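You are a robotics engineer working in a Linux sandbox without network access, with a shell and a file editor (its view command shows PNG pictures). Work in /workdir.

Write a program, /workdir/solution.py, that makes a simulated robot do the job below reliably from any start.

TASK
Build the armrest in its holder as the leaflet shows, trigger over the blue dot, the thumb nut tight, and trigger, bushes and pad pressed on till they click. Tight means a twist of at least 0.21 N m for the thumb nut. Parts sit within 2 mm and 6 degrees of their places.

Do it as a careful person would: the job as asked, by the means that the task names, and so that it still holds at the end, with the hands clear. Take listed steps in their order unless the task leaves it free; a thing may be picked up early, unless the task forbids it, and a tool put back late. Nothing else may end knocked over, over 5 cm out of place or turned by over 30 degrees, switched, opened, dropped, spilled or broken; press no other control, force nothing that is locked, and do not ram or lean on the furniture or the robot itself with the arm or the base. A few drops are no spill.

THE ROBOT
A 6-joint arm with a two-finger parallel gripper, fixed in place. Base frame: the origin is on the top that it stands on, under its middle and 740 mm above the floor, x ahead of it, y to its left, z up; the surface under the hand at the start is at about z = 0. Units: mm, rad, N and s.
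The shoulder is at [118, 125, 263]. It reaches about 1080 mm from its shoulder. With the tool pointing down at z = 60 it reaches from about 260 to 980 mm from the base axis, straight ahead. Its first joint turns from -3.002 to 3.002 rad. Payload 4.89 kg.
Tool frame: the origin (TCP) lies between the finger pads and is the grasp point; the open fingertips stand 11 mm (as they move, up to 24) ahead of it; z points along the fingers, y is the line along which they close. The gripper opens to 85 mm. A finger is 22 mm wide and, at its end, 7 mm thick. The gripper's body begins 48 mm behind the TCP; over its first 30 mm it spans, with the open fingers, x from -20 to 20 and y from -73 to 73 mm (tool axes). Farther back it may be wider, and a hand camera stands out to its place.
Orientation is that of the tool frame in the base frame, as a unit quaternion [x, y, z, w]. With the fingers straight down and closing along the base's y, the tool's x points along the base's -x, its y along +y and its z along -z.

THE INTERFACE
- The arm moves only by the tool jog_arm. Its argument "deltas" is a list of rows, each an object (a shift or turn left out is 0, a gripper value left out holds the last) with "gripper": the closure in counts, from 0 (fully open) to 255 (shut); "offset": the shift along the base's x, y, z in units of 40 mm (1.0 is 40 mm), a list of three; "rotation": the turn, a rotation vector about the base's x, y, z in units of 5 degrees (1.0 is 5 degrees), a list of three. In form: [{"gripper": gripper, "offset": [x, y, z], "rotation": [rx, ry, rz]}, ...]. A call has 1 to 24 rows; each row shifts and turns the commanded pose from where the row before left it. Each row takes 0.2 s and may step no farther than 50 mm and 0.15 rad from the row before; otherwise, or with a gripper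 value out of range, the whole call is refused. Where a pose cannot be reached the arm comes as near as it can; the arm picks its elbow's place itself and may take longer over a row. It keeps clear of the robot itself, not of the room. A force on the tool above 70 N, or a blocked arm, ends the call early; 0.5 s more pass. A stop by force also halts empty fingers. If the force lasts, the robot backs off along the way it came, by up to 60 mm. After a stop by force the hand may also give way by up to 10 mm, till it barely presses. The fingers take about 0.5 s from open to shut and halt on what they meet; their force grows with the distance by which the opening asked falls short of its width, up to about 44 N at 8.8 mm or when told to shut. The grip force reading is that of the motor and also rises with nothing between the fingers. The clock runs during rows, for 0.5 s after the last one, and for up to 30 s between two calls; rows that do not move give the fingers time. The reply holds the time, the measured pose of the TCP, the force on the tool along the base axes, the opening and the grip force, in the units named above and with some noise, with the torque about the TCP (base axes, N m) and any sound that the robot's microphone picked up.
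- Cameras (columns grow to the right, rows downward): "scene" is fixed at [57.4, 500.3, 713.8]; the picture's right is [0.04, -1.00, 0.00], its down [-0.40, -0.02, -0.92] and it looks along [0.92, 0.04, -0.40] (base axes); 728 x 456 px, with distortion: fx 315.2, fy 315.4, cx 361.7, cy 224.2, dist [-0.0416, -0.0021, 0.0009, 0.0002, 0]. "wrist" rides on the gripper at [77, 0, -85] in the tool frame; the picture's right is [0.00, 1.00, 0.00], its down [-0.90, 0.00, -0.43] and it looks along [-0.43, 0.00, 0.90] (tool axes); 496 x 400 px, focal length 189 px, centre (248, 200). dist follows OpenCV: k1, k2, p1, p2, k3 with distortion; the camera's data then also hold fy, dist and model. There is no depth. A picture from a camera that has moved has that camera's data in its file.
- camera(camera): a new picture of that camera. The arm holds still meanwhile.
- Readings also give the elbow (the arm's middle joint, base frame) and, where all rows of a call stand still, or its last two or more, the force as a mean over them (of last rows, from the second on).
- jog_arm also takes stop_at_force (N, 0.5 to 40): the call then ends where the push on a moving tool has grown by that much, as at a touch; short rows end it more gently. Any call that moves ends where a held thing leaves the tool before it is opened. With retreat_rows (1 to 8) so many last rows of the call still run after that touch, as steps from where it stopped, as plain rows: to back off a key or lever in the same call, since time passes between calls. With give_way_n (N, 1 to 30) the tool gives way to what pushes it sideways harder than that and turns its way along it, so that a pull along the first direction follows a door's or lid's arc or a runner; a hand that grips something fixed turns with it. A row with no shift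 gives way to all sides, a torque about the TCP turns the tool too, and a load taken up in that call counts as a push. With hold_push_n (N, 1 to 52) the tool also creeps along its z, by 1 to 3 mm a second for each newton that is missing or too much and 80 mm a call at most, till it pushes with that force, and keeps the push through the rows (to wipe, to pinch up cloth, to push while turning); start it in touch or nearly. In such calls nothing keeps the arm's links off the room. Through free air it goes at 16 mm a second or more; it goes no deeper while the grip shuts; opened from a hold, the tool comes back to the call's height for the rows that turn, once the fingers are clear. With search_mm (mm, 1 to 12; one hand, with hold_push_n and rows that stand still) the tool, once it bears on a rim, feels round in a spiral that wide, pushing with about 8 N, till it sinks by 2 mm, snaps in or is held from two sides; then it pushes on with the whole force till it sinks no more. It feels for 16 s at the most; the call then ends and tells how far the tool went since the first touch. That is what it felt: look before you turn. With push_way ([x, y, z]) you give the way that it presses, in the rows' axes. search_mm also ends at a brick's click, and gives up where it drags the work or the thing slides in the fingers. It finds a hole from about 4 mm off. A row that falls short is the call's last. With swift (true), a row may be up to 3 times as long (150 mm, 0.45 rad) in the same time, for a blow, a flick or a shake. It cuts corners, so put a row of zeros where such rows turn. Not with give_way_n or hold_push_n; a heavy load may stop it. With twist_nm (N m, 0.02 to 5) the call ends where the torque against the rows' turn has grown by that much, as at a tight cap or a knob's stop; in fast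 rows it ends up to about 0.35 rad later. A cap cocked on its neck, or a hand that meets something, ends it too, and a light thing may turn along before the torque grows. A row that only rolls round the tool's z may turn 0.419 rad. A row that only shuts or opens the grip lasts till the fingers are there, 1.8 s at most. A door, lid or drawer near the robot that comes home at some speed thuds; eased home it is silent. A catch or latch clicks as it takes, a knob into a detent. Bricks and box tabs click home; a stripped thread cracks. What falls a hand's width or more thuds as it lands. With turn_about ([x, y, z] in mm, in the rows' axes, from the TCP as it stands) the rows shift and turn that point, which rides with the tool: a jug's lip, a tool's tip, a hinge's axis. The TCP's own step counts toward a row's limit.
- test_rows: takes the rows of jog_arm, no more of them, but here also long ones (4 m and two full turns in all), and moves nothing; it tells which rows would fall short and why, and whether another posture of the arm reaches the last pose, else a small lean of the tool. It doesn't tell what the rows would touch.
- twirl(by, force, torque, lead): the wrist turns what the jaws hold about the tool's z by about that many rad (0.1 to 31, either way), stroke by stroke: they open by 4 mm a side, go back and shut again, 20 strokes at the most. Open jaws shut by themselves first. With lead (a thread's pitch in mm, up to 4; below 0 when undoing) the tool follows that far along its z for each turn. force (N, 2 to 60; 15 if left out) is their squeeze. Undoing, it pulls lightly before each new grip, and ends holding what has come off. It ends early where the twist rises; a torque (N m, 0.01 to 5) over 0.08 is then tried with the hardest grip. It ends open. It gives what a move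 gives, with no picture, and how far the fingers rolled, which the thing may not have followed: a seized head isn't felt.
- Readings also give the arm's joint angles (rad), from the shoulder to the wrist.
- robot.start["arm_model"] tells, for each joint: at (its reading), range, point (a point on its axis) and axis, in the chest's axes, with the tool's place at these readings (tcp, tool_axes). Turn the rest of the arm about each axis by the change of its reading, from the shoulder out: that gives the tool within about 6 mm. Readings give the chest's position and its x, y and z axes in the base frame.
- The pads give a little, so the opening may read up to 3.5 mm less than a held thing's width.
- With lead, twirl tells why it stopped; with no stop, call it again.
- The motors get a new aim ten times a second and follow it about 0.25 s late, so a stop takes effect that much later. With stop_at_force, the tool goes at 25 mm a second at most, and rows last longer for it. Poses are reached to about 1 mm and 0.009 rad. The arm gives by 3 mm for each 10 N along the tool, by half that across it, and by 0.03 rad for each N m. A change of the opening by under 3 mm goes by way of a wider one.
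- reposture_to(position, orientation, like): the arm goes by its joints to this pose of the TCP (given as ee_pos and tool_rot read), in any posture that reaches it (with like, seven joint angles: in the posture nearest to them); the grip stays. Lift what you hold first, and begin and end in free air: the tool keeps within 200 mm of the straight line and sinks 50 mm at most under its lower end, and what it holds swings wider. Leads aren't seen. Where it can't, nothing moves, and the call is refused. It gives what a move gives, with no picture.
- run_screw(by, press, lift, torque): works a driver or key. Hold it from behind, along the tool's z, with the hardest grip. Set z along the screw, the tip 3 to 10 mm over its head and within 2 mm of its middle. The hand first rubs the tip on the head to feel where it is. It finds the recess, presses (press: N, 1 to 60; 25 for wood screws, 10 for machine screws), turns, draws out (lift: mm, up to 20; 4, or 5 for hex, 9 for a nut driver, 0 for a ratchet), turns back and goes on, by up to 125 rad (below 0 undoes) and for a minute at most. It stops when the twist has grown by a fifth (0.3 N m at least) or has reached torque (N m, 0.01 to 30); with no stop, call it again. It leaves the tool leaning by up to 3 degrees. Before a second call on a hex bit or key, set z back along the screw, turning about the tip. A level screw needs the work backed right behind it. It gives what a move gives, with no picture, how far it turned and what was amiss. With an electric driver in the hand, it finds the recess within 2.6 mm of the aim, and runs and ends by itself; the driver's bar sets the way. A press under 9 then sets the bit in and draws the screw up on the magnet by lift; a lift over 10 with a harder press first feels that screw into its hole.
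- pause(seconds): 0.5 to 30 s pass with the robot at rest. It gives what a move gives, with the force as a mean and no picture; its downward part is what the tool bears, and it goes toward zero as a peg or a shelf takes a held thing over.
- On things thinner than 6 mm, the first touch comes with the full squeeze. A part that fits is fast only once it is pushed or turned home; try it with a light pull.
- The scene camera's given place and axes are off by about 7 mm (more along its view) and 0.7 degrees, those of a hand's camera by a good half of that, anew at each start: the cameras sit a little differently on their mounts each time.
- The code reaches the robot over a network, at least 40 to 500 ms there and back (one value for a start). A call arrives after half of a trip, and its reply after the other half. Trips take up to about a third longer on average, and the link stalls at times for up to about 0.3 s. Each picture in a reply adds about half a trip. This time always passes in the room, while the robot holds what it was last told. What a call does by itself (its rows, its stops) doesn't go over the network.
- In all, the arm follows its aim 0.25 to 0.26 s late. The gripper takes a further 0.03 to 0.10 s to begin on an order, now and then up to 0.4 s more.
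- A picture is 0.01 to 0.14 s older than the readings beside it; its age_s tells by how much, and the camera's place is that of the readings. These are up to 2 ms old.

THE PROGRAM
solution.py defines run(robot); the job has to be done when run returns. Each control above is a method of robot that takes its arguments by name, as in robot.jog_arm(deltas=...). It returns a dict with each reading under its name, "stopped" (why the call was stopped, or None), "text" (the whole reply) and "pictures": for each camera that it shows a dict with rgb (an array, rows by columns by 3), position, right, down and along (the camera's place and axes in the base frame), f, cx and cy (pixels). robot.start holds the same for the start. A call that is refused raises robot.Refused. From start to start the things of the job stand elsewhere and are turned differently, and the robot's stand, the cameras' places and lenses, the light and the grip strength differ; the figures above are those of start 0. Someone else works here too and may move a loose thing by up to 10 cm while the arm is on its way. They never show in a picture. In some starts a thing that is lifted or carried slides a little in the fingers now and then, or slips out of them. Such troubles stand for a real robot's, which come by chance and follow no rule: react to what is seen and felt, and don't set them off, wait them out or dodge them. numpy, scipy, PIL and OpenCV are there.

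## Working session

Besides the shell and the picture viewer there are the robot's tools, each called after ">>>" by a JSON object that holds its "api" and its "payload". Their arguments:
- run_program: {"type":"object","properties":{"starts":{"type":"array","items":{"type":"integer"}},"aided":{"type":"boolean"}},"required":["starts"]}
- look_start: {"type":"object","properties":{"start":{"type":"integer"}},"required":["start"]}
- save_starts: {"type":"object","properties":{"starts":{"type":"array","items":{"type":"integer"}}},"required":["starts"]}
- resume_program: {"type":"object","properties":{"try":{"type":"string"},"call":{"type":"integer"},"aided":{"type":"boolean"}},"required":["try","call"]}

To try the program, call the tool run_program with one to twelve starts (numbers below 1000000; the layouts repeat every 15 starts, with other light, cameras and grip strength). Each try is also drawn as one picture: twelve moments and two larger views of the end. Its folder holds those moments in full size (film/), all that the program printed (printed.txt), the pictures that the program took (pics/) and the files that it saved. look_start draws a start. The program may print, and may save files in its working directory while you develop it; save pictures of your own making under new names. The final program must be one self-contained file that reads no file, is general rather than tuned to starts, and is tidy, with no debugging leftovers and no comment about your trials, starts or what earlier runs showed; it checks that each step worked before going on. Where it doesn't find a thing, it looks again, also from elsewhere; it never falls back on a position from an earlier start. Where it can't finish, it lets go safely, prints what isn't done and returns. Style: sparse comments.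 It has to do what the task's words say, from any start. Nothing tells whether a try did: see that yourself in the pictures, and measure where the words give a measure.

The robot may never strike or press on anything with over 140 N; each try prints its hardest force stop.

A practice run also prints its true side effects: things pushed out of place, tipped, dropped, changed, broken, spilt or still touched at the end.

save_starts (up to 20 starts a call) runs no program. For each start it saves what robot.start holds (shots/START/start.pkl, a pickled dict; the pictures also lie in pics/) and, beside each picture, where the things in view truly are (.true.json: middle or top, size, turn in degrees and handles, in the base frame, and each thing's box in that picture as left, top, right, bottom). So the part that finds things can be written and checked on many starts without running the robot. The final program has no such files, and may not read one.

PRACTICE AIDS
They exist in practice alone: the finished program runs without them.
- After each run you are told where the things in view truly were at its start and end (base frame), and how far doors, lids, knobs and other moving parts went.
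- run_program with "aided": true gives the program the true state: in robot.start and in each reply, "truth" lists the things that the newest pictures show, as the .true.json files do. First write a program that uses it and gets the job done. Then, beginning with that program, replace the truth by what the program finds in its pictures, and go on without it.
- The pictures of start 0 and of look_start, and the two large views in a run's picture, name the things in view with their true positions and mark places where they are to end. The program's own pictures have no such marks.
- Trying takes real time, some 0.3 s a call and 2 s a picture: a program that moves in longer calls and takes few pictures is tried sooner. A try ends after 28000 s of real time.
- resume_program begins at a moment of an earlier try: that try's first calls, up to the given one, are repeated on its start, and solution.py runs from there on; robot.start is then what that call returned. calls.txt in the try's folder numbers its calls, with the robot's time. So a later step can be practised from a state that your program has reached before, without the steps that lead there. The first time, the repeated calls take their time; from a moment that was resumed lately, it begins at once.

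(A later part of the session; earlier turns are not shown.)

```bash
cd /workdir && cat src/e_find.py src/f_plan.py
```

```text
# ---------------------------------------------------------------- finding things

def seen_at(view, image, points):
    """A picture's values where it shows these points, and whether it shows them."""
    pixels = view.project(points)
    shown = view.shows(pixels)
    at = np.where(shown[..., None], pixels + 0.5, 0).astype(int)
    return image[at[..., 1], at[..., 0]], shown


class Table:
    """The rectangle of the green table top, as far as the pictures show it."""

    def __init__(self, views):
        x, y = np.meshgrid(np.arange(-600, 1800, 8.0), np.arange(-1500, 1500, 8.0))
        points, votes = np.dstack([x, y, 0 * x]), np.zeros(x.shape)
        for view in views:
            solid = ndimage.binary_opening(view.green, np.ones((5, 5)))
            values, shown = seen_at(view, solid, points)
            votes += shown * (values - 0.45)
        green = ndimage.binary_opening(votes > 0, iterations=2)
        labels, count = ndimage.label(ndimage.binary_closing(green, iterations=3))
        sizes = np.bincount(labels[green], minlength=count + 1)[1:]
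        if not count or sizes.max() < 500:
            raise Setback("the table is not in sight")
        keep = np.isin(labels, 1 + np.flatnonzero(sizes > 0.15 * sizes.max()))
        centre, size, angle = cv2.minAreaRect(points[keep][:, :2].astype(np.float32))
        self.pose, self.half = pose([*centre, 0], turn(Z * angle * DEG)), np.array(size) / 2

    def inset(self, points):
        """How far inside the table's outline each point lies."""
        return (self.half - np.abs(apply(inverse(self.pose), points)[..., :2])).min(-1)

    def grid(self, spacing):
        xs, ys = (np.arange(-int(h / spacing), int(h / spacing) + 1) * spacing for h in self.half)
        return apply(self.pose, at_height(np.array(list(itertools.product(xs, ys))), 0))

    def walls(self, views):
        """Planes beyond those edges of the table where no floor shows and the robot does not stand."""
        planes = []
        for axis, side in itertools.product((0, 1), (1, -1)):
            out, along = side * self.pose[:3, axis], self.pose[:3, 1 - axis]
            edge = self.pose[:3, 3] + out * self.half[axis]
            strip = np.array([edge + out * d + along * t * self.half[1 - axis]
                              for d in (90, 130, 170) for t in np.linspace(-0.9, 0.9, 30)])
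            dim = np.concatenate([values[shown] for values, shown in (seen_at(v, v.dim, strip) for v in views)])
            floor = len(dim) > 20 and dim.mean() > 0.4
            if not floor and (edge - SHOULDER) @ out > 200:
                planes.append([*-out, edge @ out + 15])
        return np.array(planes).reshape(-1, 4)


# Things whose outline and colour don't tell which way round they stand.
TWO_WAY = [HOLDER, PARTS_BOARD, SLEEVE_BOARD]

# How far a pixel of each of COLOURS speaks for a thing of some material.
LIKENESS = {
    "wood": [-1, 1, 0, 0.5, 0, 0, 0, -0.2, -0.2],
    "brass": [-0.4, -0.15, 1, -0.6, -0.6, -0.1, -0.2, -0.1, 0],
    "orange": [-1, -0.5, -1, 1, -1, -0.3, -0.5, -1, -1],
    "blue": [-1, -1, -1, -1, 1, -0.3, -0.5, -0.3, -1],
    "black": [-1, -1, -1, -1, -0.5, 1, 1, -0.2, -1],
    "steel": [-1, -0.7, -0.3, -0.3, -0.3, -0.2, 0.3, 1, 0.7],
    "white": [-1, -0.7, -1, -1, -1, -1, -1, 0.2, 1],
    "tin": [-1, -1, -1, -1, 1, 0, 0.3, 1, 1],
    "paper": [-1, -0.5, 0, 0, 0, 0.5, 0.8, 1, 1],
}


def silhouette(view, thing):
    mask = np.zeros(view.hand.shape, np.uint8)
    for solid in thing.shape.solids:
        corners = apply(thing.pose, solid.corners)
        between = (corners[:, None] + np.linspace(0, 1, 9)[:, None, None, None] * (corners - corners[:, None]))
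        points = between.reshape(-1, 3) if solid.radius > 100 else corners
        points = points[(points - view.eye) @ view.camera[:3, 2] > 20]
        if len(points):
            cv2.fillConvexPoly(mask, cv2.convexHull(np.round(view.project(points)).astype(np.int32)), 1)
    return cv2.dilate(mask, np.ones((3, 3), np.uint8)) > 0


def off_table(view, table):
    """The pixels whose rays miss the table."""
    u, v = np.meshgrid(*(np.arange(0, n, 4) + 1.5 - c for n, c in zip(view.size, view.centre)))
    rays = np.dstack([u, v, np.full(u.shape, view.f)]) @ view.camera[:3, :3].T
    ground = view.eye + rays * view.eye[2] / np.maximum(-rays[..., 2:], 1e-3)
    return np.kron(table.inset(ground) < 22, np.ones((4, 4), bool))[:view.size[1], :view.size[0]]


class Evidence:
    """What some pictures say for a thing of one colour, leaving out the given pixels."""

    def __init__(self, colour, views, masks):
        self.layers = []
        for view, mask in zip(views, masks):
            values = np.array(LIKENESS[colour], np.float32)[view.colours]
            values = cv2.GaussianBlur(np.where(mask, np.minimum(values, 0) * (view.colours == 0), values), (0, 0), 0.7)
            shown = (view.hand == 0).astype(np.float32)
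            lens = np.array([[view.f, 0, view.centre[0]], [0, view.f, view.centre[1]], [0, 0, 1]])
            self.layers.append((lens @ inverse(view.camera)[:3], cv2.merge([values * shown, shown])))

    def at(self, points):
        """A value from -1 to 1 for each point, with near pictures counting most."""
        count = points.size // 3
        flat = np.resize(points.astype(np.float32), (count // 256 + 1, 256, 3))
        total = np.zeros(flat.shape[:2] + (2,), np.float32)
        for matrix, image in self.layers:
            u, v, depth = cv2.split(cv2.transform(flat, matrix))
            scale = 1 / np.maximum(depth, 20)
            share = np.minimum(1.5, 300 * scale) * (depth > 20)
            total += cv2.remap(image, u * scale, v * scale, cv2.INTER_LINEAR) * cv2.merge([share, share])
        return (total[..., 0] / (total[..., 1] + 0.4)).ravel()[:count].reshape(points.shape[:-1])


class Probe:
    """Points of a thing that must show its colour, and for some kinds points round it that must not."""

    def __init__(self, kind, T, count=45):
        thing = Thing(kind, T)
        low, high = thing.corners.min(0), thing.corners.max(0)
        steps = np.clip(np.sqrt(count * (high - low)[:2] / (high - low)[1::-1]).round(), 3, 20).astype(int)
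        places = np.array(list(itertools.product(*[a + (b - a) * (np.arange(n) + 0.5) / n
                                                   for a, b, n in zip(low, high, steps)])))
        places = places + 0.7 * (places - (low + high)[:2] / 2) / steps
        bottom, top = thing.span(places)
        hit = top > bottom
        mirrors = kind.colour in ("steel", "wood", "paper")
        shares = [1.0] if mirrors else [0.2, 0.5] if kind is PLUNGER else [0.15, 1.0]
        inside = apply(inverse(T), np.vstack([np.column_stack([places[hit], (1 - k) * bottom[hit] + k * top[hit]])
                                              for k in shares]))
        around = np.zeros((0, 3))
        if kind in (RING, WASHER):
            inside = inside[norm(inside[:, :2]) > 4.5]
            around = at_height(circle(kind.shape.high[0] + 5, count=12), kind.shape.middle[2])
        if kind is LEAFLET:
            around = np.array([[x, -108, 0] for x in range(-200, 201, 40)]
                              + [[x, y, 1.7 * (y + 96)] for x in (-225, 225) for y in (-96, -85, -74, -63)])
        share = 0.7 if len(around) else 1.0
        self.points = np.vstack([inside, around])
        self.weights = np.r_[np.full(len(inside), share / len(inside)), np.full(len(around), share - 1) / len(around)]

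    def score(self, evidence, places, R):
        return evidence.at(places[:, None] + self.points @ np.swapaxes(R, -1, -2)) @ self.weights


def floors(room, kind, spots):
    """The spots at each height at which a thing of this kind might lie."""
    if kind not in PARTS:
        return spots
    tops = np.max([0 * spots[:, 2]] + [thing.span(spots)[1] for thing in room.things if thing.built_in], 0)
    on_armrest = (spots + tops[:, None] * Z)[tops > 0]
    return np.concatenate([spots + Z * lift for lift in (0, BOARD_TOP, PEG_TOP)] + [on_armrest])


def rough_poses(kind, evidence, room, centre, radius):
    """Poses from a lattice that suit the colours best, as (score, pose, probe)."""
    found, table = [], room.table
    for rest in kind.rests:
        probe, extent = Probe(kind, rest), np.ptp(apply(rest, kind.shape.corners), axis=0)
        spots = table.grid(np.clip(0.25 * extent[:2].min(), 4, 30))
        near = (norm(spots[:, :2] - centre[:2]) < radius) & ((norm(spots) < 1300) | (kind not in PARTS))
        spots = floors(room, kind, spots[near])
        lying = apply(rest, probe.points)
        values = evidence.at(spots + Z * np.median(lying[norm(lying[:, :2]) < 0.4 * extent[:2].max(), 2]))
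        if kind in (RING, WASHER):
            spots = spots[values > -0.6]
            values = probe.score(evidence, spots + rest[:3, 3], rest[:3, :3])
        best = np.argsort(-values)[:250 if extent.max() < 60 else 500]
        spots = spots[best[values[best] > -0.1]]
        upright = abs(rest[2, 2]) > 0.99
        half = (kind.symmetry == 2 or kind in TWO_WAY) and upright or kind.reversible and abs(rest[2, 2]) < 0.01
        yaws = range(0, 180 if half else 360, 10 if extent.max() > 60 else 30) if kind.symmetry or not upright else [0]
        for yaw in yaws if len(spots) else []:
            T = pose(R=table.pose[:3, :3] @ turn(Z * yaw * DEG)) @ rest
            scores = probe.score(evidence, spots + T[:3, 3], T[:3, :3])
            if kind is LEAFLET:
                scores -= table.inset(spots[:, None] + apply(T, kind.shape.corners)).min(1) < -30
            found += [(scores[k], shifted(T, spots[k]), probe) for k in np.argsort(-scores)[:25]]
    return sorted(found, key=lambda entry: -entry[0])


def polish(kind, T, probe, evidence):
    """Nudges a pose to where the colours fit best. Only low parts are taken to tilt."""
    rng, middle, extent = np.random.default_rng(0), probe.points.mean(0), np.ptp(apply(T, kind.shape.corners), axis=0)
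    reach, loose = np.clip(0.1 * kind.shape.radius, 2, 14), kind in PARTS
    tilt = 8 * DEG * (loose and extent[2] < 1.4 * extent[:2].min())
    mean, sigma, centre = np.zeros(6), np.array([reach, reach, 4 * loose, tilt, tilt, 7 * DEG]), apply(T, middle)
    for _ in range(7):
        steps = mean + sigma * rng.standard_normal((90, 6))
        turns = Rotation.from_rotvec(steps[:, 3:]).as_matrix() @ T[:3, :3]
        scores = probe.score(evidence, centre + steps[:, :3] - turns @ middle, turns)
        elite = steps[np.argsort(0.05 * norm(steps[:, 3:5]) - scores)[:12]]
        mean, sigma = elite.mean(0), 0.3 * sigma + 0.8 * elite.std(0)
    return shifted(turned(T, mean[3:], centre), mean[:3])


def best_views(views, thing, count):
    worth = [view.shows(view.project(thing.corners)).mean() / norm(view.eye - thing.middle) for view in views]
    return [views[k] for k in np.argsort(worth)[::-1][:count] if worth[k] > 0]


def reaches_for(thing, views):
    """How far to look for edges in each round of a fit, in pixels."""
    scale = np.mean([view.f / norm(view.eye - thing.middle) for view in views] or [0])
    first = np.clip(scale * (40 if thing.kind is LEAFLET else 10 if thing.shape.radius > 80 else 4), 3, 12)
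    return tuple(np.round(2 * np.geomspace(first, 2, 3 + (first > 5))) / 2)


class Finder:
    """Searches some pictures for one thing after another."""

    def __init__(self, views, room, ignore=()):
        self.views, self.room, self.known = views, room, []
        self.beyond = [off_table(view, room.table) for view in views]
        self.taken = [np.zeros_like(mask) for mask in self.beyond]
        self.boards = [np.zeros_like(mask) for mask in self.beyond]
        self.evidence = functools.lru_cache(1)(self.gather)
        for thing in [room.stand] + room.things:
            if thing not in ignore:
                self.explain(thing)

    def explain(self, thing):
        """Marks the pixels that a known thing accounts for."""
        self.known.append(thing)
        alike = (np.array(LIKENESS[thing.kind.colour]) > 0) | (thing.kind in BYSTANDERS + [STAND])
        for view, mask in zip(self.views, self.boards if thing.kind in BOARDS else self.taken):
            mask |= silhouette(view, thing) & alike[view.colours]
        self.evidence.cache_clear()

    def gather(self, colour):
        grey = colour in ("black", "steel", "white", "tin")
        return Evidence(colour, self.views, [taken | beyond & grey | board & (colour == "wood") for taken, beyond, board
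                                             in zip(self.taken, self.beyond, self.boards)])

    def unlikely(self, thing):
        """A penalty for a thing that floats, or is sunk into something."""
        points = apply(thing.pose, thing.shape.points)
        gap = np.min([points[:, 2]] + [other.distance(points) for other in self.known])
        return np.clip(0.03 * (abs(gap) - 4), 0, 0.3) * (thing.kind in PARTS)

    def judge(self, kind, T):
        """Fits a thing to the edges, from a first guess, and returns it with its merit."""
        thing = Thing(kind, T)
        near = best_views(self.views, thing, 6)
        reaches = reaches_for(thing, near)
        if kind in PARTS:
            support = fit_lying(thing, near, reaches, self.known)
        else:
            fit([thing], near, reaches, LEVEL, self.known)
            support = edge_support(thing, near, self.known)
        colour = Probe(kind, thing.pose).score(self.evidence(kind.colour), thing.pose[None, :3, 3], thing.pose[:3, :3])[0]
        thing.scores = colour, support, self.unlikely(thing)
        return thing, 0.5 * colour + support + 0.08 * (thing.up[2] > 0.9) - self.unlikely(thing)

    def search(self, kind, centre=np.zeros(3), radius=np.inf, tries=6):
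        """The thing of this kind that the pictures bear out best, if any, and its merit."""
        evidence = self.evidence(kind.colour)
        rough = rough_poses(kind, evidence, self.room, centre, radius)
        found, tried = [(None, 0.0)], []
        for score, T, probe in rough:
            middle = apply(T, kind.shape.middle)
            if len(tried) >= tries or score < rough[0][0] - 0.45:
                break
            if any(norm(middle - other) < 0.5 * kind.shape.radius and angle_between(T[2, :3], R[2]) < 0.3
                   and (kind.symmetry == 0 or angle_between(T[0, :3], R[0]) < 0.6) for other, R in tried):
                continue
            tried.append((middle, T[:3, :3]))
            T = polish(kind, T, probe, evidence)
            found += [self.judge(kind, guess) for guess in ([T, T @ HALF_TURN] if kind in TWO_WAY else [T])]
        return max(found, key=lambda entry: entry[1])


# ---------------------------------------------------------------- planning paths and views

def spread(poses, points):
    """The points as they stand at each of the poses."""
    return points @ np.swapaxes(poses[..., :3, :3], -1, -2) + poses[..., None, :3, 3]


def skin(shape, spacing=7.0):
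    """Points all over a shape."""
    points = [shape.points[::max(1, len(shape.points) // 120)]]
    for solid in shape.solids:
        low, high = solid.corners.min(0), solid.corners.max(0)
        grid = np.array(list(itertools.product(*[np.linspace(a + 0.01, b - 0.01, 2 + int((b - a) / spacing))
                                                 for a, b in zip(low, high)])))
        points.append(grid[(solid.distance(grid) <= 0) & (solid.distance(grid) > -spacing / 2)])
    return np.vstack(points)


SKINS = {kind: skin(kind.shape) for kind in PARTS}
SLIDE, HOVER = 12.0, 25.0


def backed(tools, distance):
    return tools @ pose(-Z * distance)


def line_distance(points, a, b):
    t = np.clip(np.sum((points - a) * (b - a), -1) / np.sum((b - a) ** 2, -1), 0, 1)
    return norm(points - a - t[..., None] * (b - a))


def clear_of_itself(tools, q, width):
    """Whether the hand and the forearm keep as far from the robot's own body as it demands."""
    elbow, end, corner, _ = np.moveaxis(arm_chain(q)[1], -2, 0)[:, :, None]
    centres, radii, _ = hand_balls(width)
    some = (radii > 10) | (np.arange(len(radii)) % 7 == 0)
    hand, radii, on_camera = spread(tools, centres[some]), radii[some], centres[some, 0] > 50
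    arm, thickness = (balls[..., 3:15, :] if balls.ndim > 1 else balls[3:15] for balls in arm_balls(q))
    foot, (plate, pole) = SHOULDER * [1, 1, 0.4], STAND.shape.solids
    spare = [line_distance(arm, foot, SHOULDER) - thickness - 113,
             line_distance(hand, foot, SHOULDER) - radii - 98,
             line_distance(hand, SHOULDER + corner - end, elbow + corner - end) - radii - np.where(on_camera, 88, 98),
             (line_distance(hand, elbow, end) - radii - 92)[:, on_camera],
             plate.distance(hand) - radii - 12, plate.distance(arm) - thickness - 27,
             pole.distance(arm) - thickness - 20]
    return np.hstack(spare).min(1) > 0


class Room:
    """Everything that the robot knows to be around it."""

    def __init__(self):
        self.stand = Thing(STAND, np.eye(4))
        self.things = []
        self.walls = np.zeros((0, 4))
        self.table = None
        self.unknown_below = 0.0

    def all(self, kind):
        return [thing for thing in self.things if thing.kind is kind]

    def one(self, kind):
        return next(iter(self.all(kind)), None)

    def loose(self, kinds=PARTS):
        return [thing for thing in self.things if thing.kind in kinds and not thing.built_in]

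    def changed(self, without=(), adding=()):
        room = copy.copy(self)
        room.things = [thing for thing in self.things if thing not in without] + list(adding)
        return room

    def gaps(self, points, radii, ignore=(), within=25.0):
        """For balls in the base frame, each one's gap to the table, the walls and the things."""
        flat, radii = points.reshape(-1, 3), np.broadcast_to(radii, points.shape[:-1]).ravel()
        reach = within + radii.max()
        distance = np.minimum(flat[:, 2] - self.unknown_below, reach)
        for wall in self.walls:
            distance = np.minimum(distance, flat @ wall[:3] + wall[3])
        low, high = flat.min(0) - reach, flat.max(0) + reach
        for thing in self.things + [self.stand]:
            corners = thing.corners
            if thing not in ignore and (corners.max(0) > low).all() and (corners.min(0) < high).all():
                margin = 8.0 if thing.kind in BYSTANDERS else 0.0
                distance = np.minimum(distance, thing.distance(flat, reach + margin) - margin)
        return np.minimum(distance - radii, within).reshape(points.shape[:-1])

    def hand_gap(self, tools, width, ignore=(), within=25.0):
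        """The least gap of the hand and arm at each tool pose; far below zero where out of reach."""
        q = joints_for(tools)
        result = np.full(len(tools), -100.0)
        ok = allowed(q)
        ok[ok] = clear_of_itself(tools[ok], q[ok], width)
        if ok.any():
            centres, radii, _ = hand_balls(width)
            big = radii > 10
            result[ok] = np.minimum.reduce([
                self.gaps(spread(tools[ok], centres[~big]), radii[~big], ignore, within).min(1),
                self.gaps(spread(tools[ok], centres[big]), radii[big], ignore, within + 3).min(1) - 3,
                self.gaps(*arm_balls(q[ok]), ignore, within + 5).min(1) - 5])
        return result

    def gap(self, tools, width, load=None, within=25.0):
        """The same with a held part, given as (thing, its pose in the tool frame), which may slide down."""
        if load is None:
            return self.hand_gap(tools, width, (), within)
        thing, held = load
        points = spread(tools @ held, SKINS[thing.kind])
        part = self.gaps(np.hstack([points, points - SLIDE * Z]), 0.0, [thing], within).min(1)
        return np.minimum(part, self.hand_gap(tools, width, [thing], within))


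def joint_line(a, b):
    """Tool poses on the straight line between two sets of joint angles, a row apart."""
    tools = arm_chain(a + np.linspace(0, 1, 12)[:, None] * (b - a))[0]
    swing = max(norm(turn_of(q[:3, :3] @ p[:3, :3].T)) for p, q in zip(tools, tools[1:]))
    count = int(np.ceil(11 * max(norm(np.diff(tools[:, :3, 3], axis=0)).max() / 44, swing / 0.135, 0.01)))
    return arm_chain(a + np.linspace(0, 1, 3 * count + 1)[1:, None] * (b - a))[0]


def raised(tool, height):
    """Joint angles that put the tool at this height, drawn in toward the base as far as needed."""
    inward = -unit((tool[:3, 3] - SHOULDER) * [1, 1, 0])
    for back in (0, 15, 40, 80, 140, -30, -80):
        q = joints_for(shifted(tool, Z * max(0, height - tool[2, 3]) + inward * back))
        if allowed(q):
            return q
    return None


def side_steps(room, tool, width, load):
    """If something overhangs the hand at this pose, the best places beside it from which it can rise."""
    above = np.array([shifted(tool, Z * z) for z in range(0, 170, 12)])
    above = above[allowed(joints_for(above))]
    if len(above) < 3 or room.gap(above[2:], width, load).min() > 7:
        return []
    found = []
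    for around, length in itertools.product(range(0, 360, 45), (25, 60, 110)):
        step = turn(Z * around * DEG) @ X * length
        way = np.array([shifted(tool, t * step) for t in (0.25, 0.5, 0.75)] + list(shifted(above, step)))
        found.append((room.gap(way, width, load, 14.0).min() - length / 40, shifted(tool, step)))
    return [place for _, place in sorted(found, key=lambda entry: -entry[0])[:2]]


def routes_between(start, goal, outs, backs):
    """Lists of joint angles to pass through, the simplest first. Outs and backs are poses near the ends."""
    yield []
    high = max(start[2, 3], goal[2, 3])
    for out, back in itertools.product(outs, backs):
        before, after = [joints_for(out)] * (out is not start), [joints_for(back)] * (back is not goal)
        for height in [high, high + 30, high + 70, max(high + 110, 250), 330, 420]:
            first, last = raised(out, height), raised(back, height)
            ways = [[first], [last], [first, last]]
            if first is not None and last is not None:
                ways += [[first, np.r_[first[:5], last[5]], last], [first, np.r_[last[:5], first[5]], last]]
            for way in ways:
                if all(q is not None and allowed(q) for q in before + way + after):
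                    yield before + way + after


def plan_path(room, start, goal, width, load=None):
    """Tool poses that lead from start to goal clear of everything, or None."""
    a, b = joints_for(start), joints_for(goal)
    if not allowed(b) or np.isnan(a).any():
        return None
    ends = np.minimum(room.gap(np.array([start, goal]), width, load), 14) - 1.5
    outs, backs = (side_steps(room, end, width, load) + [end, backed(end, 90)] for end in (start, goal))
    for margin in (14.0, 6.0, 2.0):
        for route in routes_between(start, goal, outs, backs):
            stops = [a] + route + [b]
            legs = [joint_line(p, q) for p, q in zip(stops, stops[1:]) if p is a or norm(p - q) > 1e-4]
            tools = np.concatenate(legs)
            need = np.minimum(ends[0] + margin / 70 * norm(tools[:, :3, 3] - start[:3, 3]),
                              ends[1] + margin / 70 * norm(tools[:, :3, 3] - goal[:3, 3])).clip(None, margin)
            if all((room.gap(tools[k::3], width, load, 16.0) >= need[k::3]).all() for k in (1, 0, 2)):
                return [tool for leg in legs for tool in [*leg[2::3], leg[-1]]][:-1]
    return None


def camera_at(eye, target, upward, lift=0.0):
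    """The tool pose that aims the camera at a point, which then shows above the picture's middle."""
    along = unit(target - eye)
    right = unit(np.cross(along, upward))
    axes = turn(-right * lift) @ np.column_stack([right, np.cross(along, right), along])
    return pose(eye, axes) @ inverse(CAMERA_MOUNT)


def plan_views(room, tool, target, distance, count, width=WIDE, taken=()):
    """Tool poses for pictures of a point from well-spread directions, in the order to take them."""
    tools, rays, costs = [], [], []
    for height, around, extra in itertools.product((80, 62, 48, 35), range(0, 360, 30), (0, 45, 110, 200)):
        out = turn(Z * around * DEG) @ X
        ray = np.cos(height * DEG) * out + np.sin(height * DEG) * Z
        for roll in (0, 70, -70):
            tools.append(camera_at(target + ray * (distance + extra), target, turn(Z * roll * DEG) @ out, 8 * DEG))
            rays.append(ray)
            costs.append(extra / 60 + abs(height - 62) / 50 + abs(roll) / 300)
    tools, rays, costs = np.array(tools), np.array(rays), np.array(costs)
    ok = np.flatnonzero(allowed(joints_for(tools)))
    ok = ok[room.hand_gap(tools[ok], width, within=14.0) > 12] if len(ok) else ok
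    tools, rays, costs = tools[ok], rays[ok], costs[ok]
    sight = target + rays[:, None] * np.arange(20, 150, 8.0)[:, None]
    for thing in room.things if len(ok) else []:
        if thing.distance(target[None])[0] > 6:
            costs += 2.0 * (thing.distance(sight.reshape(-1, 3), 10.0).reshape(len(rays), -1).min(1) < 6)
    chosen, taken, q, joints = [], list(taken), joints_for(tool), joints_for(tools)
    for _ in range(count if len(ok) else 0):
        apart = np.min([angle_between(rays, ray) for ray in taken] + [np.full(len(rays), 50 * DEG)], 0)
        best = np.argmin(costs + 0.25 * np.abs(joints - q).max(1) - apart / (12 * DEG))
        chosen.append(tools[best])
        taken.append(rays[best])
        q = joints[best]
    return chosen


def plan_survey(room, tool, points, height, farthest, count, width, inset=-50.0):
    """Tool poses for up to so many pictures that between them show each point from several sides."""
    lattice = room.table.grid(110.0)
    tools = []
    for place, pitch, roll in itertools.product(lattice, (-20, 10, 40), range(-150, 151, 60)):
        heading = turn(Z * np.arctan2(place[1], place[0] - SHOULDER[0]))
        R = heading @ turn(-Y * pitch * DEG) @ turn(Z * roll * DEG) @ DOWN
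        tools.append(pose(place + Z * height - R @ CAMERA_MOUNT[:3, 3], R))
    tools = np.array(tools)
    tools = tools[allowed(joints_for(tools))]
    tools = tools[(room.table.inset(backed(tools, HAND_LENGTH)[:, :3, 3]) > inset)
                  & (room.table.inset(tools[:, :3, 3]) > inset)]
    tools = tools[room.hand_gap(tools, width, within=16.0) > 15]
    cameras, joints = tools @ CAMERA_MOUNT, joints_for(tools)
    rays = points - cameras[:, None, :3, 3]
    x, y, z = np.moveaxis(rays @ cameras[:, :3, :3], -1, 0)
    worth = (np.abs(x) < 1.2 * z) * (y > -0.95 * z) * (y < 0.3 * z) * np.clip(3 - 3 * norm(rays) / farthest, 0, 1)
    rays, need, chosen, q = unit(rays), np.ones(len(points)), [], joints_for(tool)
    for _ in range(count if len(tools) else 0):
        gain = worth @ need
        best = np.argmax(gain / (1 + 0.1 * np.abs(joints - q).max(1)))
        if gain[best] < 0.012 * len(points):
            break
        chosen.append(best)
        need, q = need * (1 - 0.7 * worth[best]), joints[best]
        alike = np.clip(1 - np.arccos(np.clip(np.sum(rays * rays[best], -1), -1, 1)) / (30 * DEG), 0, 1)
        worth = worth * (1 - alike * worth[best])
    ordered, q = [], joints_for(tool)
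    while chosen:
        nearest = min(chosen, key=lambda k: np.abs((joints[k] - q) * [3, 3, 3, 1, 1, 1]).max())
        chosen.remove(nearest)
        ordered.append(tools[nearest])
        q = joints[nearest]
    return ordered
```

```bash
cd /workdir && cat src/d_vision.py; cat dev/mk.sh dev/mkd.sh dev/lg.sh; ls dev
```

```text
# ---------------------------------------------------------------- pictures and edge fitting

COLOURS = ["table", "wood", "brass", "orange", "blue", "black", "dark", "steel", "white"]


class Lens:
    """What has been learnt about the hand camera: its true place on the mount, and its colours."""

    def __init__(self):
        self.correction = np.eye(4)
        self.table_tint = None


def relative_tints(rgb, free, lens):
    """Greenness, warmth and brightness of each pixel on a log scale, less those of the green table."""
    red, green, blue = np.moveaxis(np.log(rgb + 4), -1, 0)
    tints = np.stack([green - (red + blue) / 2, red - blue, (red + green + blue) / 3], -1)
    some = tints[::2, ::2][free[::2, ::2]]
    some = some[(some[:, 0] > 0.075) & (np.abs(some[:, 1]) < 0.3) & (some[:, 2] > 4.2)]
    tint = lens.table_tint
    if tint is None:
        counts, greens, warms = np.histogram2d(some[:, 0], some[:, 1], (20, 30), [(0.07, 0.27), (-0.3, 0.3)])
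        i, j = np.unravel_index(ndimage.gaussian_filter(counts, 1).argmax(), counts.shape)
        tint = np.array([greens[i] + 0.005, warms[j] + 0.01, 5.1])
    alike = some[(np.abs(some[:, :2] - tint[:2]) < [0.03, 0.07]).all(1)]
    if len(alike) > 1500:
        tint = lens.table_tint = np.append(np.median(alike[:, :2], 0), np.percentile(alike[:, 2], 65))
    return (tints - tint).astype(np.float32)


def colours_of(tints):
    """Each pixel's index in COLOURS."""
    green, warm, bright = np.moveaxis(tints, -1, 0)
    yellow = green - 0.2 * warm
    tests = {"blue": (warm < -0.3) & (bright > -1.6), "black": bright < -1.6,
             "brass": (warm > 0.15) & (green > 0.02) & (yellow > -0.085), "orange": (warm > 0.6) & (yellow < -0.225),
             "wood": warm > 0.24, "dark": (bright < -0.75) & (green < -0.04), "table": green > -0.04,
             "white": (bright > 0.1) & (warm > 0.035), "steel": True}
    return np.select(list(tests.values()), [COLOURS.index(name) for name in tests]).astype(np.uint8)


def is_table(tints):
    green, warm, bright = np.moveaxis(tints, -1, 0)
    return (np.abs(green) < 0.04) & (np.abs(warm) < 0.11) & (bright > -0.7) & (bright < 0.45)


class View:
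    def __init__(self, picture, lens, width):
        self.rgb, self.f, self.lens = picture["rgb"], picture["f"], lens
        self.centre = np.array([picture["cx"], picture["cy"]]) - 0.5
        self.size = np.array(self.rgb.shape[1::-1])
        axes = np.column_stack([picture["right"], picture["down"], picture["along"]])
        self.stated = pose(picture["position"], Rotation.from_matrix(axes).as_matrix())
        self.distortion = picture.get("dist")
        self.smooth = cv2.GaussianBlur(self.rgb.astype(np.float32), (0, 0), 0.6)
        self.hand = np.zeros(self.rgb.shape[:2], np.uint8)
        if width is not None:
            self.cover_hand(width)
        tints = relative_tints(self.smooth, self.hand == 0, lens)
        self.colours, self.green, self.dim = colours_of(tints), is_table(tints), tints[..., 2] < -0.6

    @property
    def camera(self):
        return self.stated @ self.lens.correction

    @property
    def eye(self):
        return self.camera[:3, 3]

    @property
    def tool(self):
        return self.stated @ inverse(CAMERA_MOUNT)

    def cover_hand(self, width):
        for corners in hand_outlines(width):
            pixels = np.clip(self.project(apply(self.tool, corners)), -2000, 2000)
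            cv2.fillConvexPoly(self.hand, cv2.convexHull(np.round(pixels).astype(np.int32)), 1)
        calibrated = self.lens.correction[:3, 3].any()
        self.hand = cv2.dilate(self.hand, np.ones((5, 5) if calibrated else (21, 21), np.uint8))

    def project(self, points):
        local = apply(inverse(self.camera), points)
        flat = np.where(local[..., 2:] > 5, local[..., :2] / np.maximum(local[..., 2:], 5), 50.0)
        if self.distortion is not None:
            r2 = np.minimum(np.sum(flat * flat, -1, keepdims=True), 3)
            flat = flat * (1 + self.distortion[0] * r2 + self.distortion[1] * r2 * r2)
        return self.centre + self.f * flat

    def shows(self, pixels, margin=3):
        inside = ((pixels > margin) & (pixels < self.size - 1 - margin)).all(-1)
        at = np.where(inside[..., None], pixels + 0.5, 0).astype(int)
        return inside & (self.hand[at[..., 1], at[..., 0]] == 0)


def sample(image, pixels):
    grid = pixels.reshape(-1, pixels.shape[-2], 2).astype(np.float32)
    values = cv2.remap(image, grid, None, cv2.INTER_LINEAR, borderMode=cv2.BORDER_REPLICATE)
    return values.reshape(pixels.shape[:-1] + image.shape[2:])


def in_front(thing, view, others):
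    """Those of the other things that may hide some of this one."""
    eye, ray = view.eye, thing.middle - view.eye
    found = []
    for other in others:
        t = np.clip((other.middle - eye) @ ray / (ray @ ray), 0, 1)
        if other is not thing and norm(eye + t * ray - other.middle) < other.shape.radius + thing.shape.radius:
            found.append(other)
    return found


def edge_points(thing, view, others):
    """The thing's edge points that the picture should show: index, place and whether on an outline."""
    eye = view.eye
    index, outline = thing.shape.visible_edges(apply(inverse(thing.pose), eye))
    points = apply(thing.pose, thing.shape.points[index])
    seen = view.shows(view.project(points))
    for other in in_front(thing, view, others) if seen.any() else []:
        seen[seen] = ~other.hides(points[seen], eye)
    return index[seen], points[seen], outline[seen]


def find_edges(thing, view, points, index, reach):
    """Looks across each model edge for an edge in the picture: its place, normal and strength."""
    pixels = view.project(points)
    along = unit(view.project(points + 0.5 * thing.shape.tangents[index] @ thing.pose[:3, :3].T) - pixels)
    across = along[:, ::-1] * [1, -1]
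    steps = np.arange(-reach - 1, reach + 1.01, 0.5)
    line = pixels[:, None] + steps[:, None] * across[:, None]
    profile = sum(sample(view.smooth, line + k * along[:, None]) for k in (-1, 0, 1)) / 3
    slope = norm(profile[:, 2:] - profile[:, :-2]) / np.sqrt(profile.mean((1, 2)) + 10)[:, None]
    before, middle, after, steps = slope[:, :-2], slope[:, 1:-1], slope[:, 2:], steps[2:-2]
    merit = np.minimum(middle, 2.5) * np.exp(-0.5 * (steps / (0.6 * reach)) ** 2)
    merit *= (middle >= after) & (middle > before)
    best = np.arange(len(pixels)), merit.argmax(1)
    a, b, c = before[best], middle[best], after[best]
    offset = steps[best[1]] + np.clip(0.25 * (a - c) / np.minimum(a - 2 * b + c, -1e-6), -0.25, 0.25)
    return pixels + offset[:, None] * across, across, np.clip(b / 1.3 - 0.2, 0, 1) * (merit[best] > 0)


class Match:
    """Edges of one thing as found in one picture."""

    def __init__(self, thing, view, others, reach):
        self.thing, self.view = thing, view
        self.index, points, self.outline = edge_points(thing, view, others)
        self.count = len(points)
        if self.count:
            self.pixels, self.normals, self.strength = find_edges(thing, view, points, self.index, reach)
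            self.share = thing.shape.weights[self.index]

    def misfit(self):
        """Pixel errors, and their slopes by a move of the thing and by one of the camera."""
        points, camera = apply(self.thing.pose, self.thing.shape.points[self.index]), self.view.camera
        local = apply(inverse(camera), points)
        errors = np.sum((self.pixels - self.view.project(points)) * self.normals, 1)
        depth = np.maximum(local[:, 2:], 5)
        pull = np.column_stack([self.normals, -np.sum(self.normals * local[:, :2] / depth, 1)]) * self.view.f / depth
        world = pull @ camera[:3, :3].T
        return (errors, np.hstack([world, np.cross(points - self.thing.middle, world)]),
                -np.hstack([pull, np.cross(local, pull)]))


def stiffness(shifts, turns, axes=np.eye(3)):
    """How firmly a fit keeps to its first guess, from spreads in mm and degrees about these axes."""
    K = np.zeros((6, 6))
    K[:3, :3] = axes @ np.diag(1 / np.square(shifts)) @ axes.T
    K[3:, 3:] = axes @ np.diag(1 / np.square(np.array(turns) * DEG)) @ axes.T
    return K


FREE = stiffness([10, 10, 10], [15, 15, 15])
UNTILTED = stiffness([10, 10, 10], [0.01, 0.01, 15])
LEVEL = stiffness([10, 10, 0.01], [0.01, 0.01, 15])
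FLOORS = np.array([0, HOLDER_PLATE_TOP, BOARD_TOP, PEG_TOP])


def fit(things, views, reaches, prior=FREE, others=(), lens=None):
    """Moves the things till their edges lie on those of the pictures; given a lens, the camera too."""
    first = [(thing.middle, thing.pose[:3, :3]) for thing in things]
    size = 6 * len(things) + 6
    for reach in reaches:
        matches = [[Match(thing, view, others, reach) for view in views] for thing in things]
        for _ in range(2):
            H, g = np.zeros((size, size)), np.zeros(size)
            H[-6:, -6:] = stiffness([2, 2, 2], [0.3, 0.3, 0.3]) * (1 if lens else 1e12)
            for i, thing in enumerate(things):
                own = np.r_[6 * i:6 * i + 6]
                both = np.r_[own, size - 6:size]
                H[np.ix_(own, own)] += prior
                g[own] -= prior @ np.r_[thing.middle - first[i][0], turn_of(thing.pose[:3, :3] @ first[i][1].T)]
                for match in (m for m in matches[i] if m.count):
                    errors, by_thing, by_camera = match.misfit()
                    J = np.hstack([by_thing, by_camera])
                    weights = match.strength * match.share / (1 + (errors / (0.25 * reach)) ** 2)
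                    H[np.ix_(both, both)] += J.T @ (J * weights[:, None])
                    g[both] += J.T @ (errors * weights)
            step = np.linalg.solve(H, g).reshape(-1, 6)
            for thing, change in zip(things, step):
                thing.pose = shifted(turned(thing.pose, change[3:], thing.middle), change[:3])
            if lens:
                lens.correction = lens.correction @ pose(step[-1, :3], turn(step[-1, 3:]))


def edge_tally(thing, views, others):
    """How many of the thing's edge points the pictures bear out, and how many they should show."""
    found = total = 0.0
    for match in (Match(thing, view, others, 2.5) for view in views):
        if match.count:
            found += np.sum(match.share * match.strength * np.exp(-0.5 * (match.misfit()[0] / 0.7) ** 2))
            total += match.share.sum()
    return found, total


def edge_support(thing, views, others):
    found, total = edge_tally(thing, views, others)
    return found / (total + 8)


def laid_flat(kind, T):
    """The nearest pose in which a thing could lie on a level floor, and the height of that floor."""
    twin, rest = max(itertools.product(kind.twins, kind.rests),
                     key=lambda pair: round((T @ pair[0])[2, :3] @ pair[1][2, :3], 6))
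    T = T @ twin
    if kind.symmetry == 0 and abs(rest[2, 2]) < 0.99:
        T = T @ pose(R=turn(Z * (np.arctan2(T[2, 1], T[2, 0]) - np.arctan2(rest[2, 1], rest[2, 0]))))
    T = turned(T, turn_of(turn_between(T[:3, :3] @ rest[2, :3], Z)), apply(T, kind.shape.middle))
    return T, T[2, 3] - rest[2, 3]


def fit_lying(thing, views, reaches, others, doubt=0.04):
    """Fits a loose thing and returns the support. It is taken to lie flat unless a tilt fits clearly better."""
    first, kind = thing.pose, thing.kind
    fit([thing], views, reaches, FREE, others)
    found = [(edge_support(thing, views, others) - doubt, thing.pose)]
    for T in (thing.pose, first):
        thing.pose = laid_flat(kind, T)[0]
        fit([thing], views, reaches[-3:], UNTILTED, others)
        gaps = FLOORS - laid_flat(kind, thing.pose)[1]
        if np.abs(gaps).min() < 3:
            thing.pose = shifted(thing.pose, Z * gaps[np.abs(gaps).argmin()])
            fit([thing], views, reaches[-1:], LEVEL, others)
        found.append((edge_support(thing, views, others), thing.pose))
        if found[-1][0] > max(0.5, found[0][0]):
            break
    support, thing.pose = max(found, key=lambda entry: entry[0])
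    return support
#!/bin/bash
# usage: mk.sh [extra dev files]  -> solution.py
cd /workdir; cat src/[a-y]_*.py "$@" > solution.py
#!/bin/bash
# dev build; optional: RUNPREFIX CALL to resume
cd /workdir; dev/mk.sh dev/harness.py dev/run1.py
if [ -n "$1" ]; then d=$(ls -d /workdir/runs/$1* | tail -1); echo "_RESUME='$d/ck_$2.pkl'" >> solution.py; fi
python3 -c "import solution"
#!/bin/bash
f=$(ls -d /workdir/runs/$1* | tail -1)/log.txt
grep -v -e 'camera wrist' -e '< look_around' -e '< let_go' -e '> let_go' -e '< take None' -e '< put_down None' $f | sed -e 's/| *joints allow[^|]*//; s/joints allow[^|]*//; s/STOP stopped in row \([0-9]*\): the force on the tool changed[^|]*/STOPF\1/; s/, /,/g; s/stop_at_force/saf/; s/mean force:/mF/; s/^ *//; s/-\?0\.0\([],]\)/0\1/g; s/\([0-9]\)\.0\([],]\)/\1\2/g; s/ cpu0$//; s/ | *$//; s/ gf0\.[0-9]//; s/ | mF \[[^]]*\]//; s/up\[0,0\]+//g; s/  */ /g; s/^\(#[0-9]*\) /\1 /' | cut -c1-${2:-200}
base0.py
d1.py
d2.py
e1.py
e2.py
e3.py
ed.py
f1.pkl
f1.py
f2.pkl
f2.py
f3.pkl
f3.py
f4.py
f5.py
f6.py
f7.py
f8.py
harness.py
lg.sh
mdl.py
mk.sh
mkd.sh
old_skills.py
p1.py
q1.py
q2.py
q3.py
q4.py
q5.py
rooms
run1.py
s1.py
s10.py
s11.py
s2.py
s3.py
s4.py
s5.py
s6.py
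s6.sh
s7.py
s8.py
s9.py
selfrows.pkl
sh.py
sv.py
t1.py
t2.py
t3.py
tr.py
vz.py
```

```bash
cd /workdir && cat dev/harness.py dev/run1.py dev/sh.py dev/q3.py dev/tr.py; ls runs | tail -12; ls runs/026_start30 | head -30
```

```text
# ======== dev harness
import pickle as _pk, time as _tm, os as _os, re as _re, traceback as _tb, io as _io
_KINDS={k.name:k for k in PARTS+[HOLDER,PARTS_BOARD,SLEEVE_BOARD,LEAFLET,TIN,CARTON,STAND]}
_LOG=[None]
def log(*a):
    if _LOG[0] is None: _LOG[0]=open('log.txt','a')
    with np.printoptions(precision=2,suppress=True,linewidth=200): print(*a,file=_LOG[0],flush=True)
class Logged:
    def __init__(s,robot,n=0):
        s._r=robot; s.start=robot.start; s.Refused=robot.Refused; s.n=n; s.truth=robot.start.get('truth')
    def __getattr__(s,name):
        f=getattr(s._r,name)
        def call(**k):
            o=f(**k); s.n+=1
            if o.get('truth'): s.truth=o['truth']
            if name=='camera': log(f'#{s.n} camera',k['camera']); return o
            d=k.get('deltas'); a={x:(np.round(v,2).tolist() if not isinstance(v,str) else v) for x,v in k.items() if x!='deltas'}
            ds='' if d is None else f"{len(d)}r d={np.round(40*np.sum([r.get('offset',[0,0,0]) for r in d],0),1).tolist()} g{d[-1].get('gripper')}"
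            extra=' | '.join(l for l in o['text'].split('\n') if l.strip() and l!=o.get('stopped') and not _re.match(r'\s*(clock|joints allow|stopped in|ee_pos|tool_rot|ft_force|torque|width|grasp_force|joint angles|elbow|chest|truth)',l))
            log(f"#{s.n} {name if name!='jog_arm' else ''} {ds} {a or ''} -> t{o.get('clock')} p{o.get('ee_pos')} F{o.get('ft_force')} w{o.get('width')} gf{o.get('grasp_force')} {'STOP '+str(o['stopped'])[:70] if o.get('stopped') else ''} | {extra[:400]}")
            return o
        return call
class _P(_pk.Pickler):
    def persistent_id(s,o):
        if isinstance(o,Kind): return 'K'+o.name
        if isinstance(o,Shape):
            for k in _KINDS.values():
                if k.shape is o: return 'S'+k.name
        if isinstance(o,Logged): return 'R'
    def reducer_override(s,o):
        if type(o).__name__ in globals() and type(o) is globals()[type(o).__name__] and hasattr(o,'__dict__') and not isinstance(o,type) and type(o).__module__==Thing.__module__:
            return (dict,([('__cls__',type(o).__name__)],),None,None,iter(o.__dict__.items()))
        return NotImplemented
def _revive(o,memo):
    if id(o) in memo: return memo[id(o)]
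    if isinstance(o,dict) and '__cls__' in o:
        r=object.__new__(globals()[o['__cls__']]); memo[id(o)]=r
        for k,v in o.items():
            if k!='__cls__': setattr(r,k,_revive(v,memo))
        return r
    if isinstance(o,list):
        r=[]; memo[id(o)]=r; r+=[_revive(v,memo) for v in o]; return r
    if isinstance(o,tuple): return tuple(_revive(v,memo) for v in o)
    if isinstance(o,dict): return {k:_revive(v,memo) for k,v in o.items()}
    return o
def dump(o,name):
    with open(name,'wb') as f: _P(f).dump(o)
def undump(name,robot=None):
    class U(_pk.Unpickler):
        def persistent_load(s,i): return robot if i=='R' else _KINDS[i[1:]] if i[0]=='K' else _KINDS[i[1:]].shape
    raw=U(open(name,'rb')).load()
    return _revive(raw,{})
def checkpoint(w,tag):
    n=w.arm.robot.n; r=w.arm.reply; w.arm.reply={k:v for k,v in r.items() if k!='pictures'}
    dump(w,f'ck_{n}.pkl'); log(f'==== checkpoint {tag} after call {n}  cpu {_tm.process_time():.0f}')
def restore(path,robot):
    n=int(_re.search(r'ck_(\d+)',path).group(1)); L=Logged(robot,n); w=undump(path,L)
    if 'ee_pos' in robot.start: w.arm.note(robot.start)
    return w
def pp(T):
    return f"{np.round(T[:3,3],2).tolist()} up{np.round(np.degrees(T[:2,2]),1).tolist()}{'+' if T[2,2]>0 else '-'} yaw{np.degrees(np.arctan2(T[1,0],T[0,0])):.1f}"
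def overlay(things,views,name,others=(),scale=3,half=70):
    ims=[]
    for v in views:
        c=v.project(things[0].middle); r=int(max(half/2,things[0].shape.radius*v.f/norm(v.eye-things[0].middle)*1.2+8)); sc=400/(2*r)
        M=np.array([[sc,0,200-sc*c[0]],[0,sc,200-sc*c[1]]]); im=cv2.warpAffine(v.rgb,M,(400,400),flags=cv2.INTER_CUBIC)
        for t in things:
            _,P,_o=edge_points(t,v,others)
            for p in (v.project(P) if len(P) else []): cv2.circle(im,tuple(np.round((p*sc+M[:,2])*8).astype(int)),6,(255,0,0) if t is things[0] else (255,255,0),-1,cv2.LINE_AA,3)
        ims.append(im)
    cv2.imwrite(name+'.png',np.hstack(ims)[...,::-1])

_RESUME=None
def _desc(a):
    if isinstance(a,Thing): return f'<{a.kind.name} {pp(a.pose)}>'
    if isinstance(a,Kind): return a.name
    if isinstance(a,Seat): return f'seat({a.kind.name},{a.x})'
    if isinstance(a,Plan):
        g=a.grip; s=a.start@g.pose; e=a.goal@g.pose
        ln=lambda T: round(np.degrees(np.arccos(np.clip(-T[2,2],-1,1))))
        return f'Plan(c{a.cost:.1f} w{g.width} pt{g.point.tolist()} tcp{np.round(g.pose[:3,3],1).tolist()} lean{ln(s)}/{ln(e)} open{a.opening}/{a.release} goal{pp(a.goal)})'
    if isinstance(a,np.ndarray): return pp(a) if a.shape==(4,4) else str(np.round(a,1).tolist()) if a.size<7 else f'arr{a.shape}'
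    if isinstance(a,(list,tuple)): return f'[{len(a)}]' if len(a)>3 or any(isinstance(x,View) for x in a) else '['+','.join(_desc(x) for x in a)+']'
    if isinstance(a,(float,np.floating)): return f'{a:.2f}'
    if isinstance(a,(int,bool,str,np.bool_)) or a is None: return str(a)
    return type(a).__name__
_DEPTH=[0]
def _trace(owner,name,after=None,quiet=False):
    f=getattr(owner,name) if not isinstance(owner,dict) else owner[name]
    def g(*a,**k):
        args=a[1:] if not isinstance(owner,dict) else a
        if not quiet: log('  '*_DEPTH[0]+f'> {name}',' '.join(_desc(x) for x in args))
        _DEPTH[0]+=1; t0=_tm.process_time()
        try: r=f(*a,**k)
        except Setback as e:
            _DEPTH[0]-=1; log('  '*_DEPTH[0]+f'! {name} SETBACK {e}'); raise
        except Exception as e:
            _DEPTH[0]-=1
            if not getattr(e,'seen',0): e.seen=1; log('!! BUG',_tb.format_exc()); print('BUG',name,repr(e)[:100])
            raise
        _DEPTH[0]-=1
        x=after(r,*a) if after else ''
        log('  '*_DEPTH[0]+f'< {name}',_desc(r),x or '',f'cpu{_tm.process_time()-t0:.0f}')
        return r
    if isinstance(owner,dict): owner[name]=g
    else: setattr(owner,name,g)
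def _n(w): return '%03d'%w.arm.robot.n
def _a_recog(r,w,t,views,*a):
    overlay([t],views,f'o{_n(w)}_recog',w.room.things); return _desc(t)+f' support {edge_support(t,views,w.room.things):.2f}'
def _a_load(r,w):
    t,h=w.load; overlay([t],[r],f'o{_n(w)}_load',w.room.things); return f'held {pp(h)} nominal {pp(inverse(w.plan.grip.pose))} support {edge_support(t,[r],w.room.things):.2f}'
def _a_sits(r,w,t,seat,*a):
    overlay([t],_LAST[0],f'o{_n(w)}_sits',w.room.things); return _desc(t)+' '+str([np.round(v,2).tolist() for v in getattr(w,'last_check',[])])+f' support {edge_support(t,_LAST[0],w.room.things):.2f}'
_LAST=[None]
def _a_around(r,*a): _LAST[0]=r
def _a_survey(r,w):
    log('walls',w.room.walls,'lens',w.lens.correction[:3,3])
    for t in w.room.things: log('   ',_desc(t))
def _a_step(r,w,seat):
    print(f'{seat.kind.name}@{w.arm.reply["clock"]:.0f}',end=' ')
for _nm in 'drag study take put_down set_aside clear_way seek insert feel_in press_home tighten try_step recover clear_site let_go lose'.split():
    if hasattr(Job,_nm): _trace(Job,_nm)
_trace(Job,'recognise',_a_recog,True); _trace(Job,'check_load',_a_load,True); _trace(Job,'sits',_a_sits); _trace(Job,'survey',_a_survey)
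_trace(Job,'look_around',_a_around,True); _trace(Job,'plan_build',None,True); _trace(Job,'height',None,True)
_trace(Job,'follow',lambda r,w,b,*a:_desc(b),True); _trace(Job,'find_dot',lambda r,w,*a:f'{w.dot_seen} '+_desc(w.room.one(HOLDER)),True)
_trace(globals(),'plan_aside',None,True)
_do=Job.do_step
def _do_step(w,seat):
    w.arm.rest(1); p,w.plan=w.plan,None; todo=w.to_do; w.to_do=[LEAFLET_STEPS.index(s) for s in todo]; la=w.lost_at; w.lost_at={}
    checkpoint(w,seat.kind.name); w.to_do=todo; w.plan=p; w.lost_at=la
    _do(w,seat); _a_step(None,w,seat)
Job.do_step=_do_step
_run=run
def run(robot):
    try:
        if _RESUME:
            w=restore(_RESUME,robot); w.to_do=[LEAFLET_STEPS[i] for i in w.to_do]
            Job.survey=lambda s:None; fd=Job.find_dot; Job.find_dot=lambda s,v: v and fd(s,v)
            Job.__new__=staticmethod(lambda c,*a:w); Job.__init__=lambda s,r:None
            _run(w.robot)
        else: _run(Logged(robot))
    except Exception:
        log(_tb.format_exc()); print(_tb.format_exc()[-600:])
    print('cpu',round(_tm.process_time()))
import sys,glob,cv2,numpy as np
sys.path.insert(0,'/workdir/dev')
from vz import *
d=sorted(glob.glob('/workdir/runs/'+sys.argv[1]+'*'))[-1]; ims=[]
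for n in sys.argv[2:]:
    for f in sorted(glob.glob(f'{d}/{n}.png')):
        im=cv2.imread(f)[...,::-1]; ims+=[im[:,i:i+400] for i in range(0,im.shape[1],400)] if im.shape[1]%400==0 else [im]
save('a',tile(ims,4 if ims[0].shape[1]==400 else 3))
# dry run of the planning logic
import sys,time; sys.path.insert(0,'/workdir')
import solution as S
from solution import *
S.log=lambda *a:None
class FA:
    def __init__(s): s.tool=pose([550,0,300],DOWN); s.width=85.; s.clicks=0; s.counts=0; s.stopped=None
    place=property(lambda s:s.tool[:3,3])
    def relax(s): pass
    def open_to(s,w): s.width=w
    def move(s,T,**k): s.tool=T
    def shift(s,d,**k): s.tool=shifted(s.tool,d)
class Dry(Job):
    def __init__(s,room): s.room=room; s.to_do=list(LEAFLET_STEPS); s.dot_seen=True; s.lost_at={}; s.arm=FA(); s.load=None; s.out=[]
    def go(s,goal):
        if plan_path(s.room,s.arm.tool,goal,s.arm.width,s.load) is None: s.out.append('NOPATH')
        s.arm.tool=goal
    def study(s,t):
        s.arm.width=85.
        v=plan_views(s.room,s.arm.tool,t.middle,115+.6*t.shape.radius,2)
        if len(v)<2: s.out.append('NOVIEW')
        for T in v: s.go(T)
        return [1]
    def take(s,t,plan,views):
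        t.pose=plan.start; s.go(backed(t.pose@plan.grip.pose,35)); s.arm.tool=shifted(t.pose@plan.grip.pose,25*Z); s.arm.width=plan.grip.width; s.load=t,inverse(plan.grip.pose); s.plan=plan
    def put_down(s,goal):
        t=s.load[0]; s.go(shifted(goal,HOVER*Z)@inverse(s.load[1])); t.pose=goal; t.moves+=1; s.out.append(f'aside({t.kind.name} c{s.plan.cost:.0f} {goal[:3,3].round()})'); s.load=None; s.arm.tool=backed(goal@s.plan.grip.pose,35)
    def insert(s,seat):
        s.go(shifted(s.plan.goal,(seat.entry+HOVER)*Z)@inverse(s.load[1])); s.out.append(f'{seat.kind.name[:7]}:{s.plan.cost:.0f}'); s.arm.tool=backed(s.plan.goal@s.plan.grip.pose,35)
    def press_home(s,*a): s.load=None; return True
    def lift(s): pass
    def let_go(s): s.load=None
    def tighten(s,seat): s.load=None; return True
    def sits(s,t,seat): t.pose=s.place_of(seat); return True
    def recover(s): s.load=None; raise Setback('stuck')
    def drag(s,t):
        t0=time.time(); e=plan_drag(s.room,t)
        if e is None: return False
        s.arm.width=0.; s.go(shifted(e[0],20*Z)); d=e[1][:3,3]-e[0][:3,3]; s.arm.tool=shifted(e[1],45*Z)
        s.out.append(f'drag({t.kind.name} {d.round()} lean{np.degrees(np.arccos(-e[0][2,2])):.0f} elbow{joints_for(e[0])[2]:.2f} at{apply(inverse(t.pose),apply(e[0],Z*24)).round()} {time.time()-t0:.0f}s)'); t.pose=shifted(t.pose,d*.8); return True
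for n in map(int,sys.argv[1:]):
    w=Dry(undump(f'/workdir/dev/rooms/{n}.pkl')['room']); t0=time.time()
    while w.to_do:
        try: S._do(w,w.to_do[0])
        except Setback as e:
            w.out.append(f'FAIL {e}'); t=w.room.loose([w.to_do[0].kind])[0]; t.pose=w.place_of(w.to_do[0]); t.built_in=True
        w.to_do.pop(0)
    print(n%15,f'{time.time()-t0:.0f}s',' '.join(w.out),flush=True)
import json,sys
def things(i):
    out=[]
    for c in ['scene','wrist']:
        for t in json.load(open(f'shots/{i}/pics/000_{c}.true.json'))['things']:
            if not any(o['name']==t['name'] and o['centre']==t['centre'] for o in out): out.append(t)
    return out
if __name__=='__main__':
    import collections,math
    by=collections.defaultdict(list)
    for i in range(15):
        for t in things(i): by[t['name']].append((i,t))
    for n,l in by.items():
        print(n)
        for i,t in l: print('  ',i,[int(v) for v in t['centre']],'r',int(math.hypot(*t['centre'][:2])),[int(v) for v in t['size']],'yaw',t['yaw'],'tilt',t['tilt'],t['foot_top_z'],{k:v for k,v in t.items() if k not in ('name','centre','size','yaw','tilt','foot_top_z','box')} or '')
023_start37
023_start38
024_start38
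025_start38
026_start30
026_start31
026_start32
026_start33
026_start34
026_start35
026_start36
026_start39
calls.txt
ck_120.pkl
ck_249.pkl
ck_286.pkl
ck_35.pkl
film
film.png
log.txt
o039_recog.png
o063_recog.png
o067_recog.png
o080_load.png
o089_recog.png
o093_recog.png
o106_load.png
o108_load.png
o119_sits.png
o124_recog.png
o128_recog.png
o152_recog.png
o170_recog.png
o174_recog.png
o178_recog.png
o191_load.png
o200_recog.png
o213_recog.png
o217_recog.png
o230_load.png
o232_load.png
o248_sits.png
```

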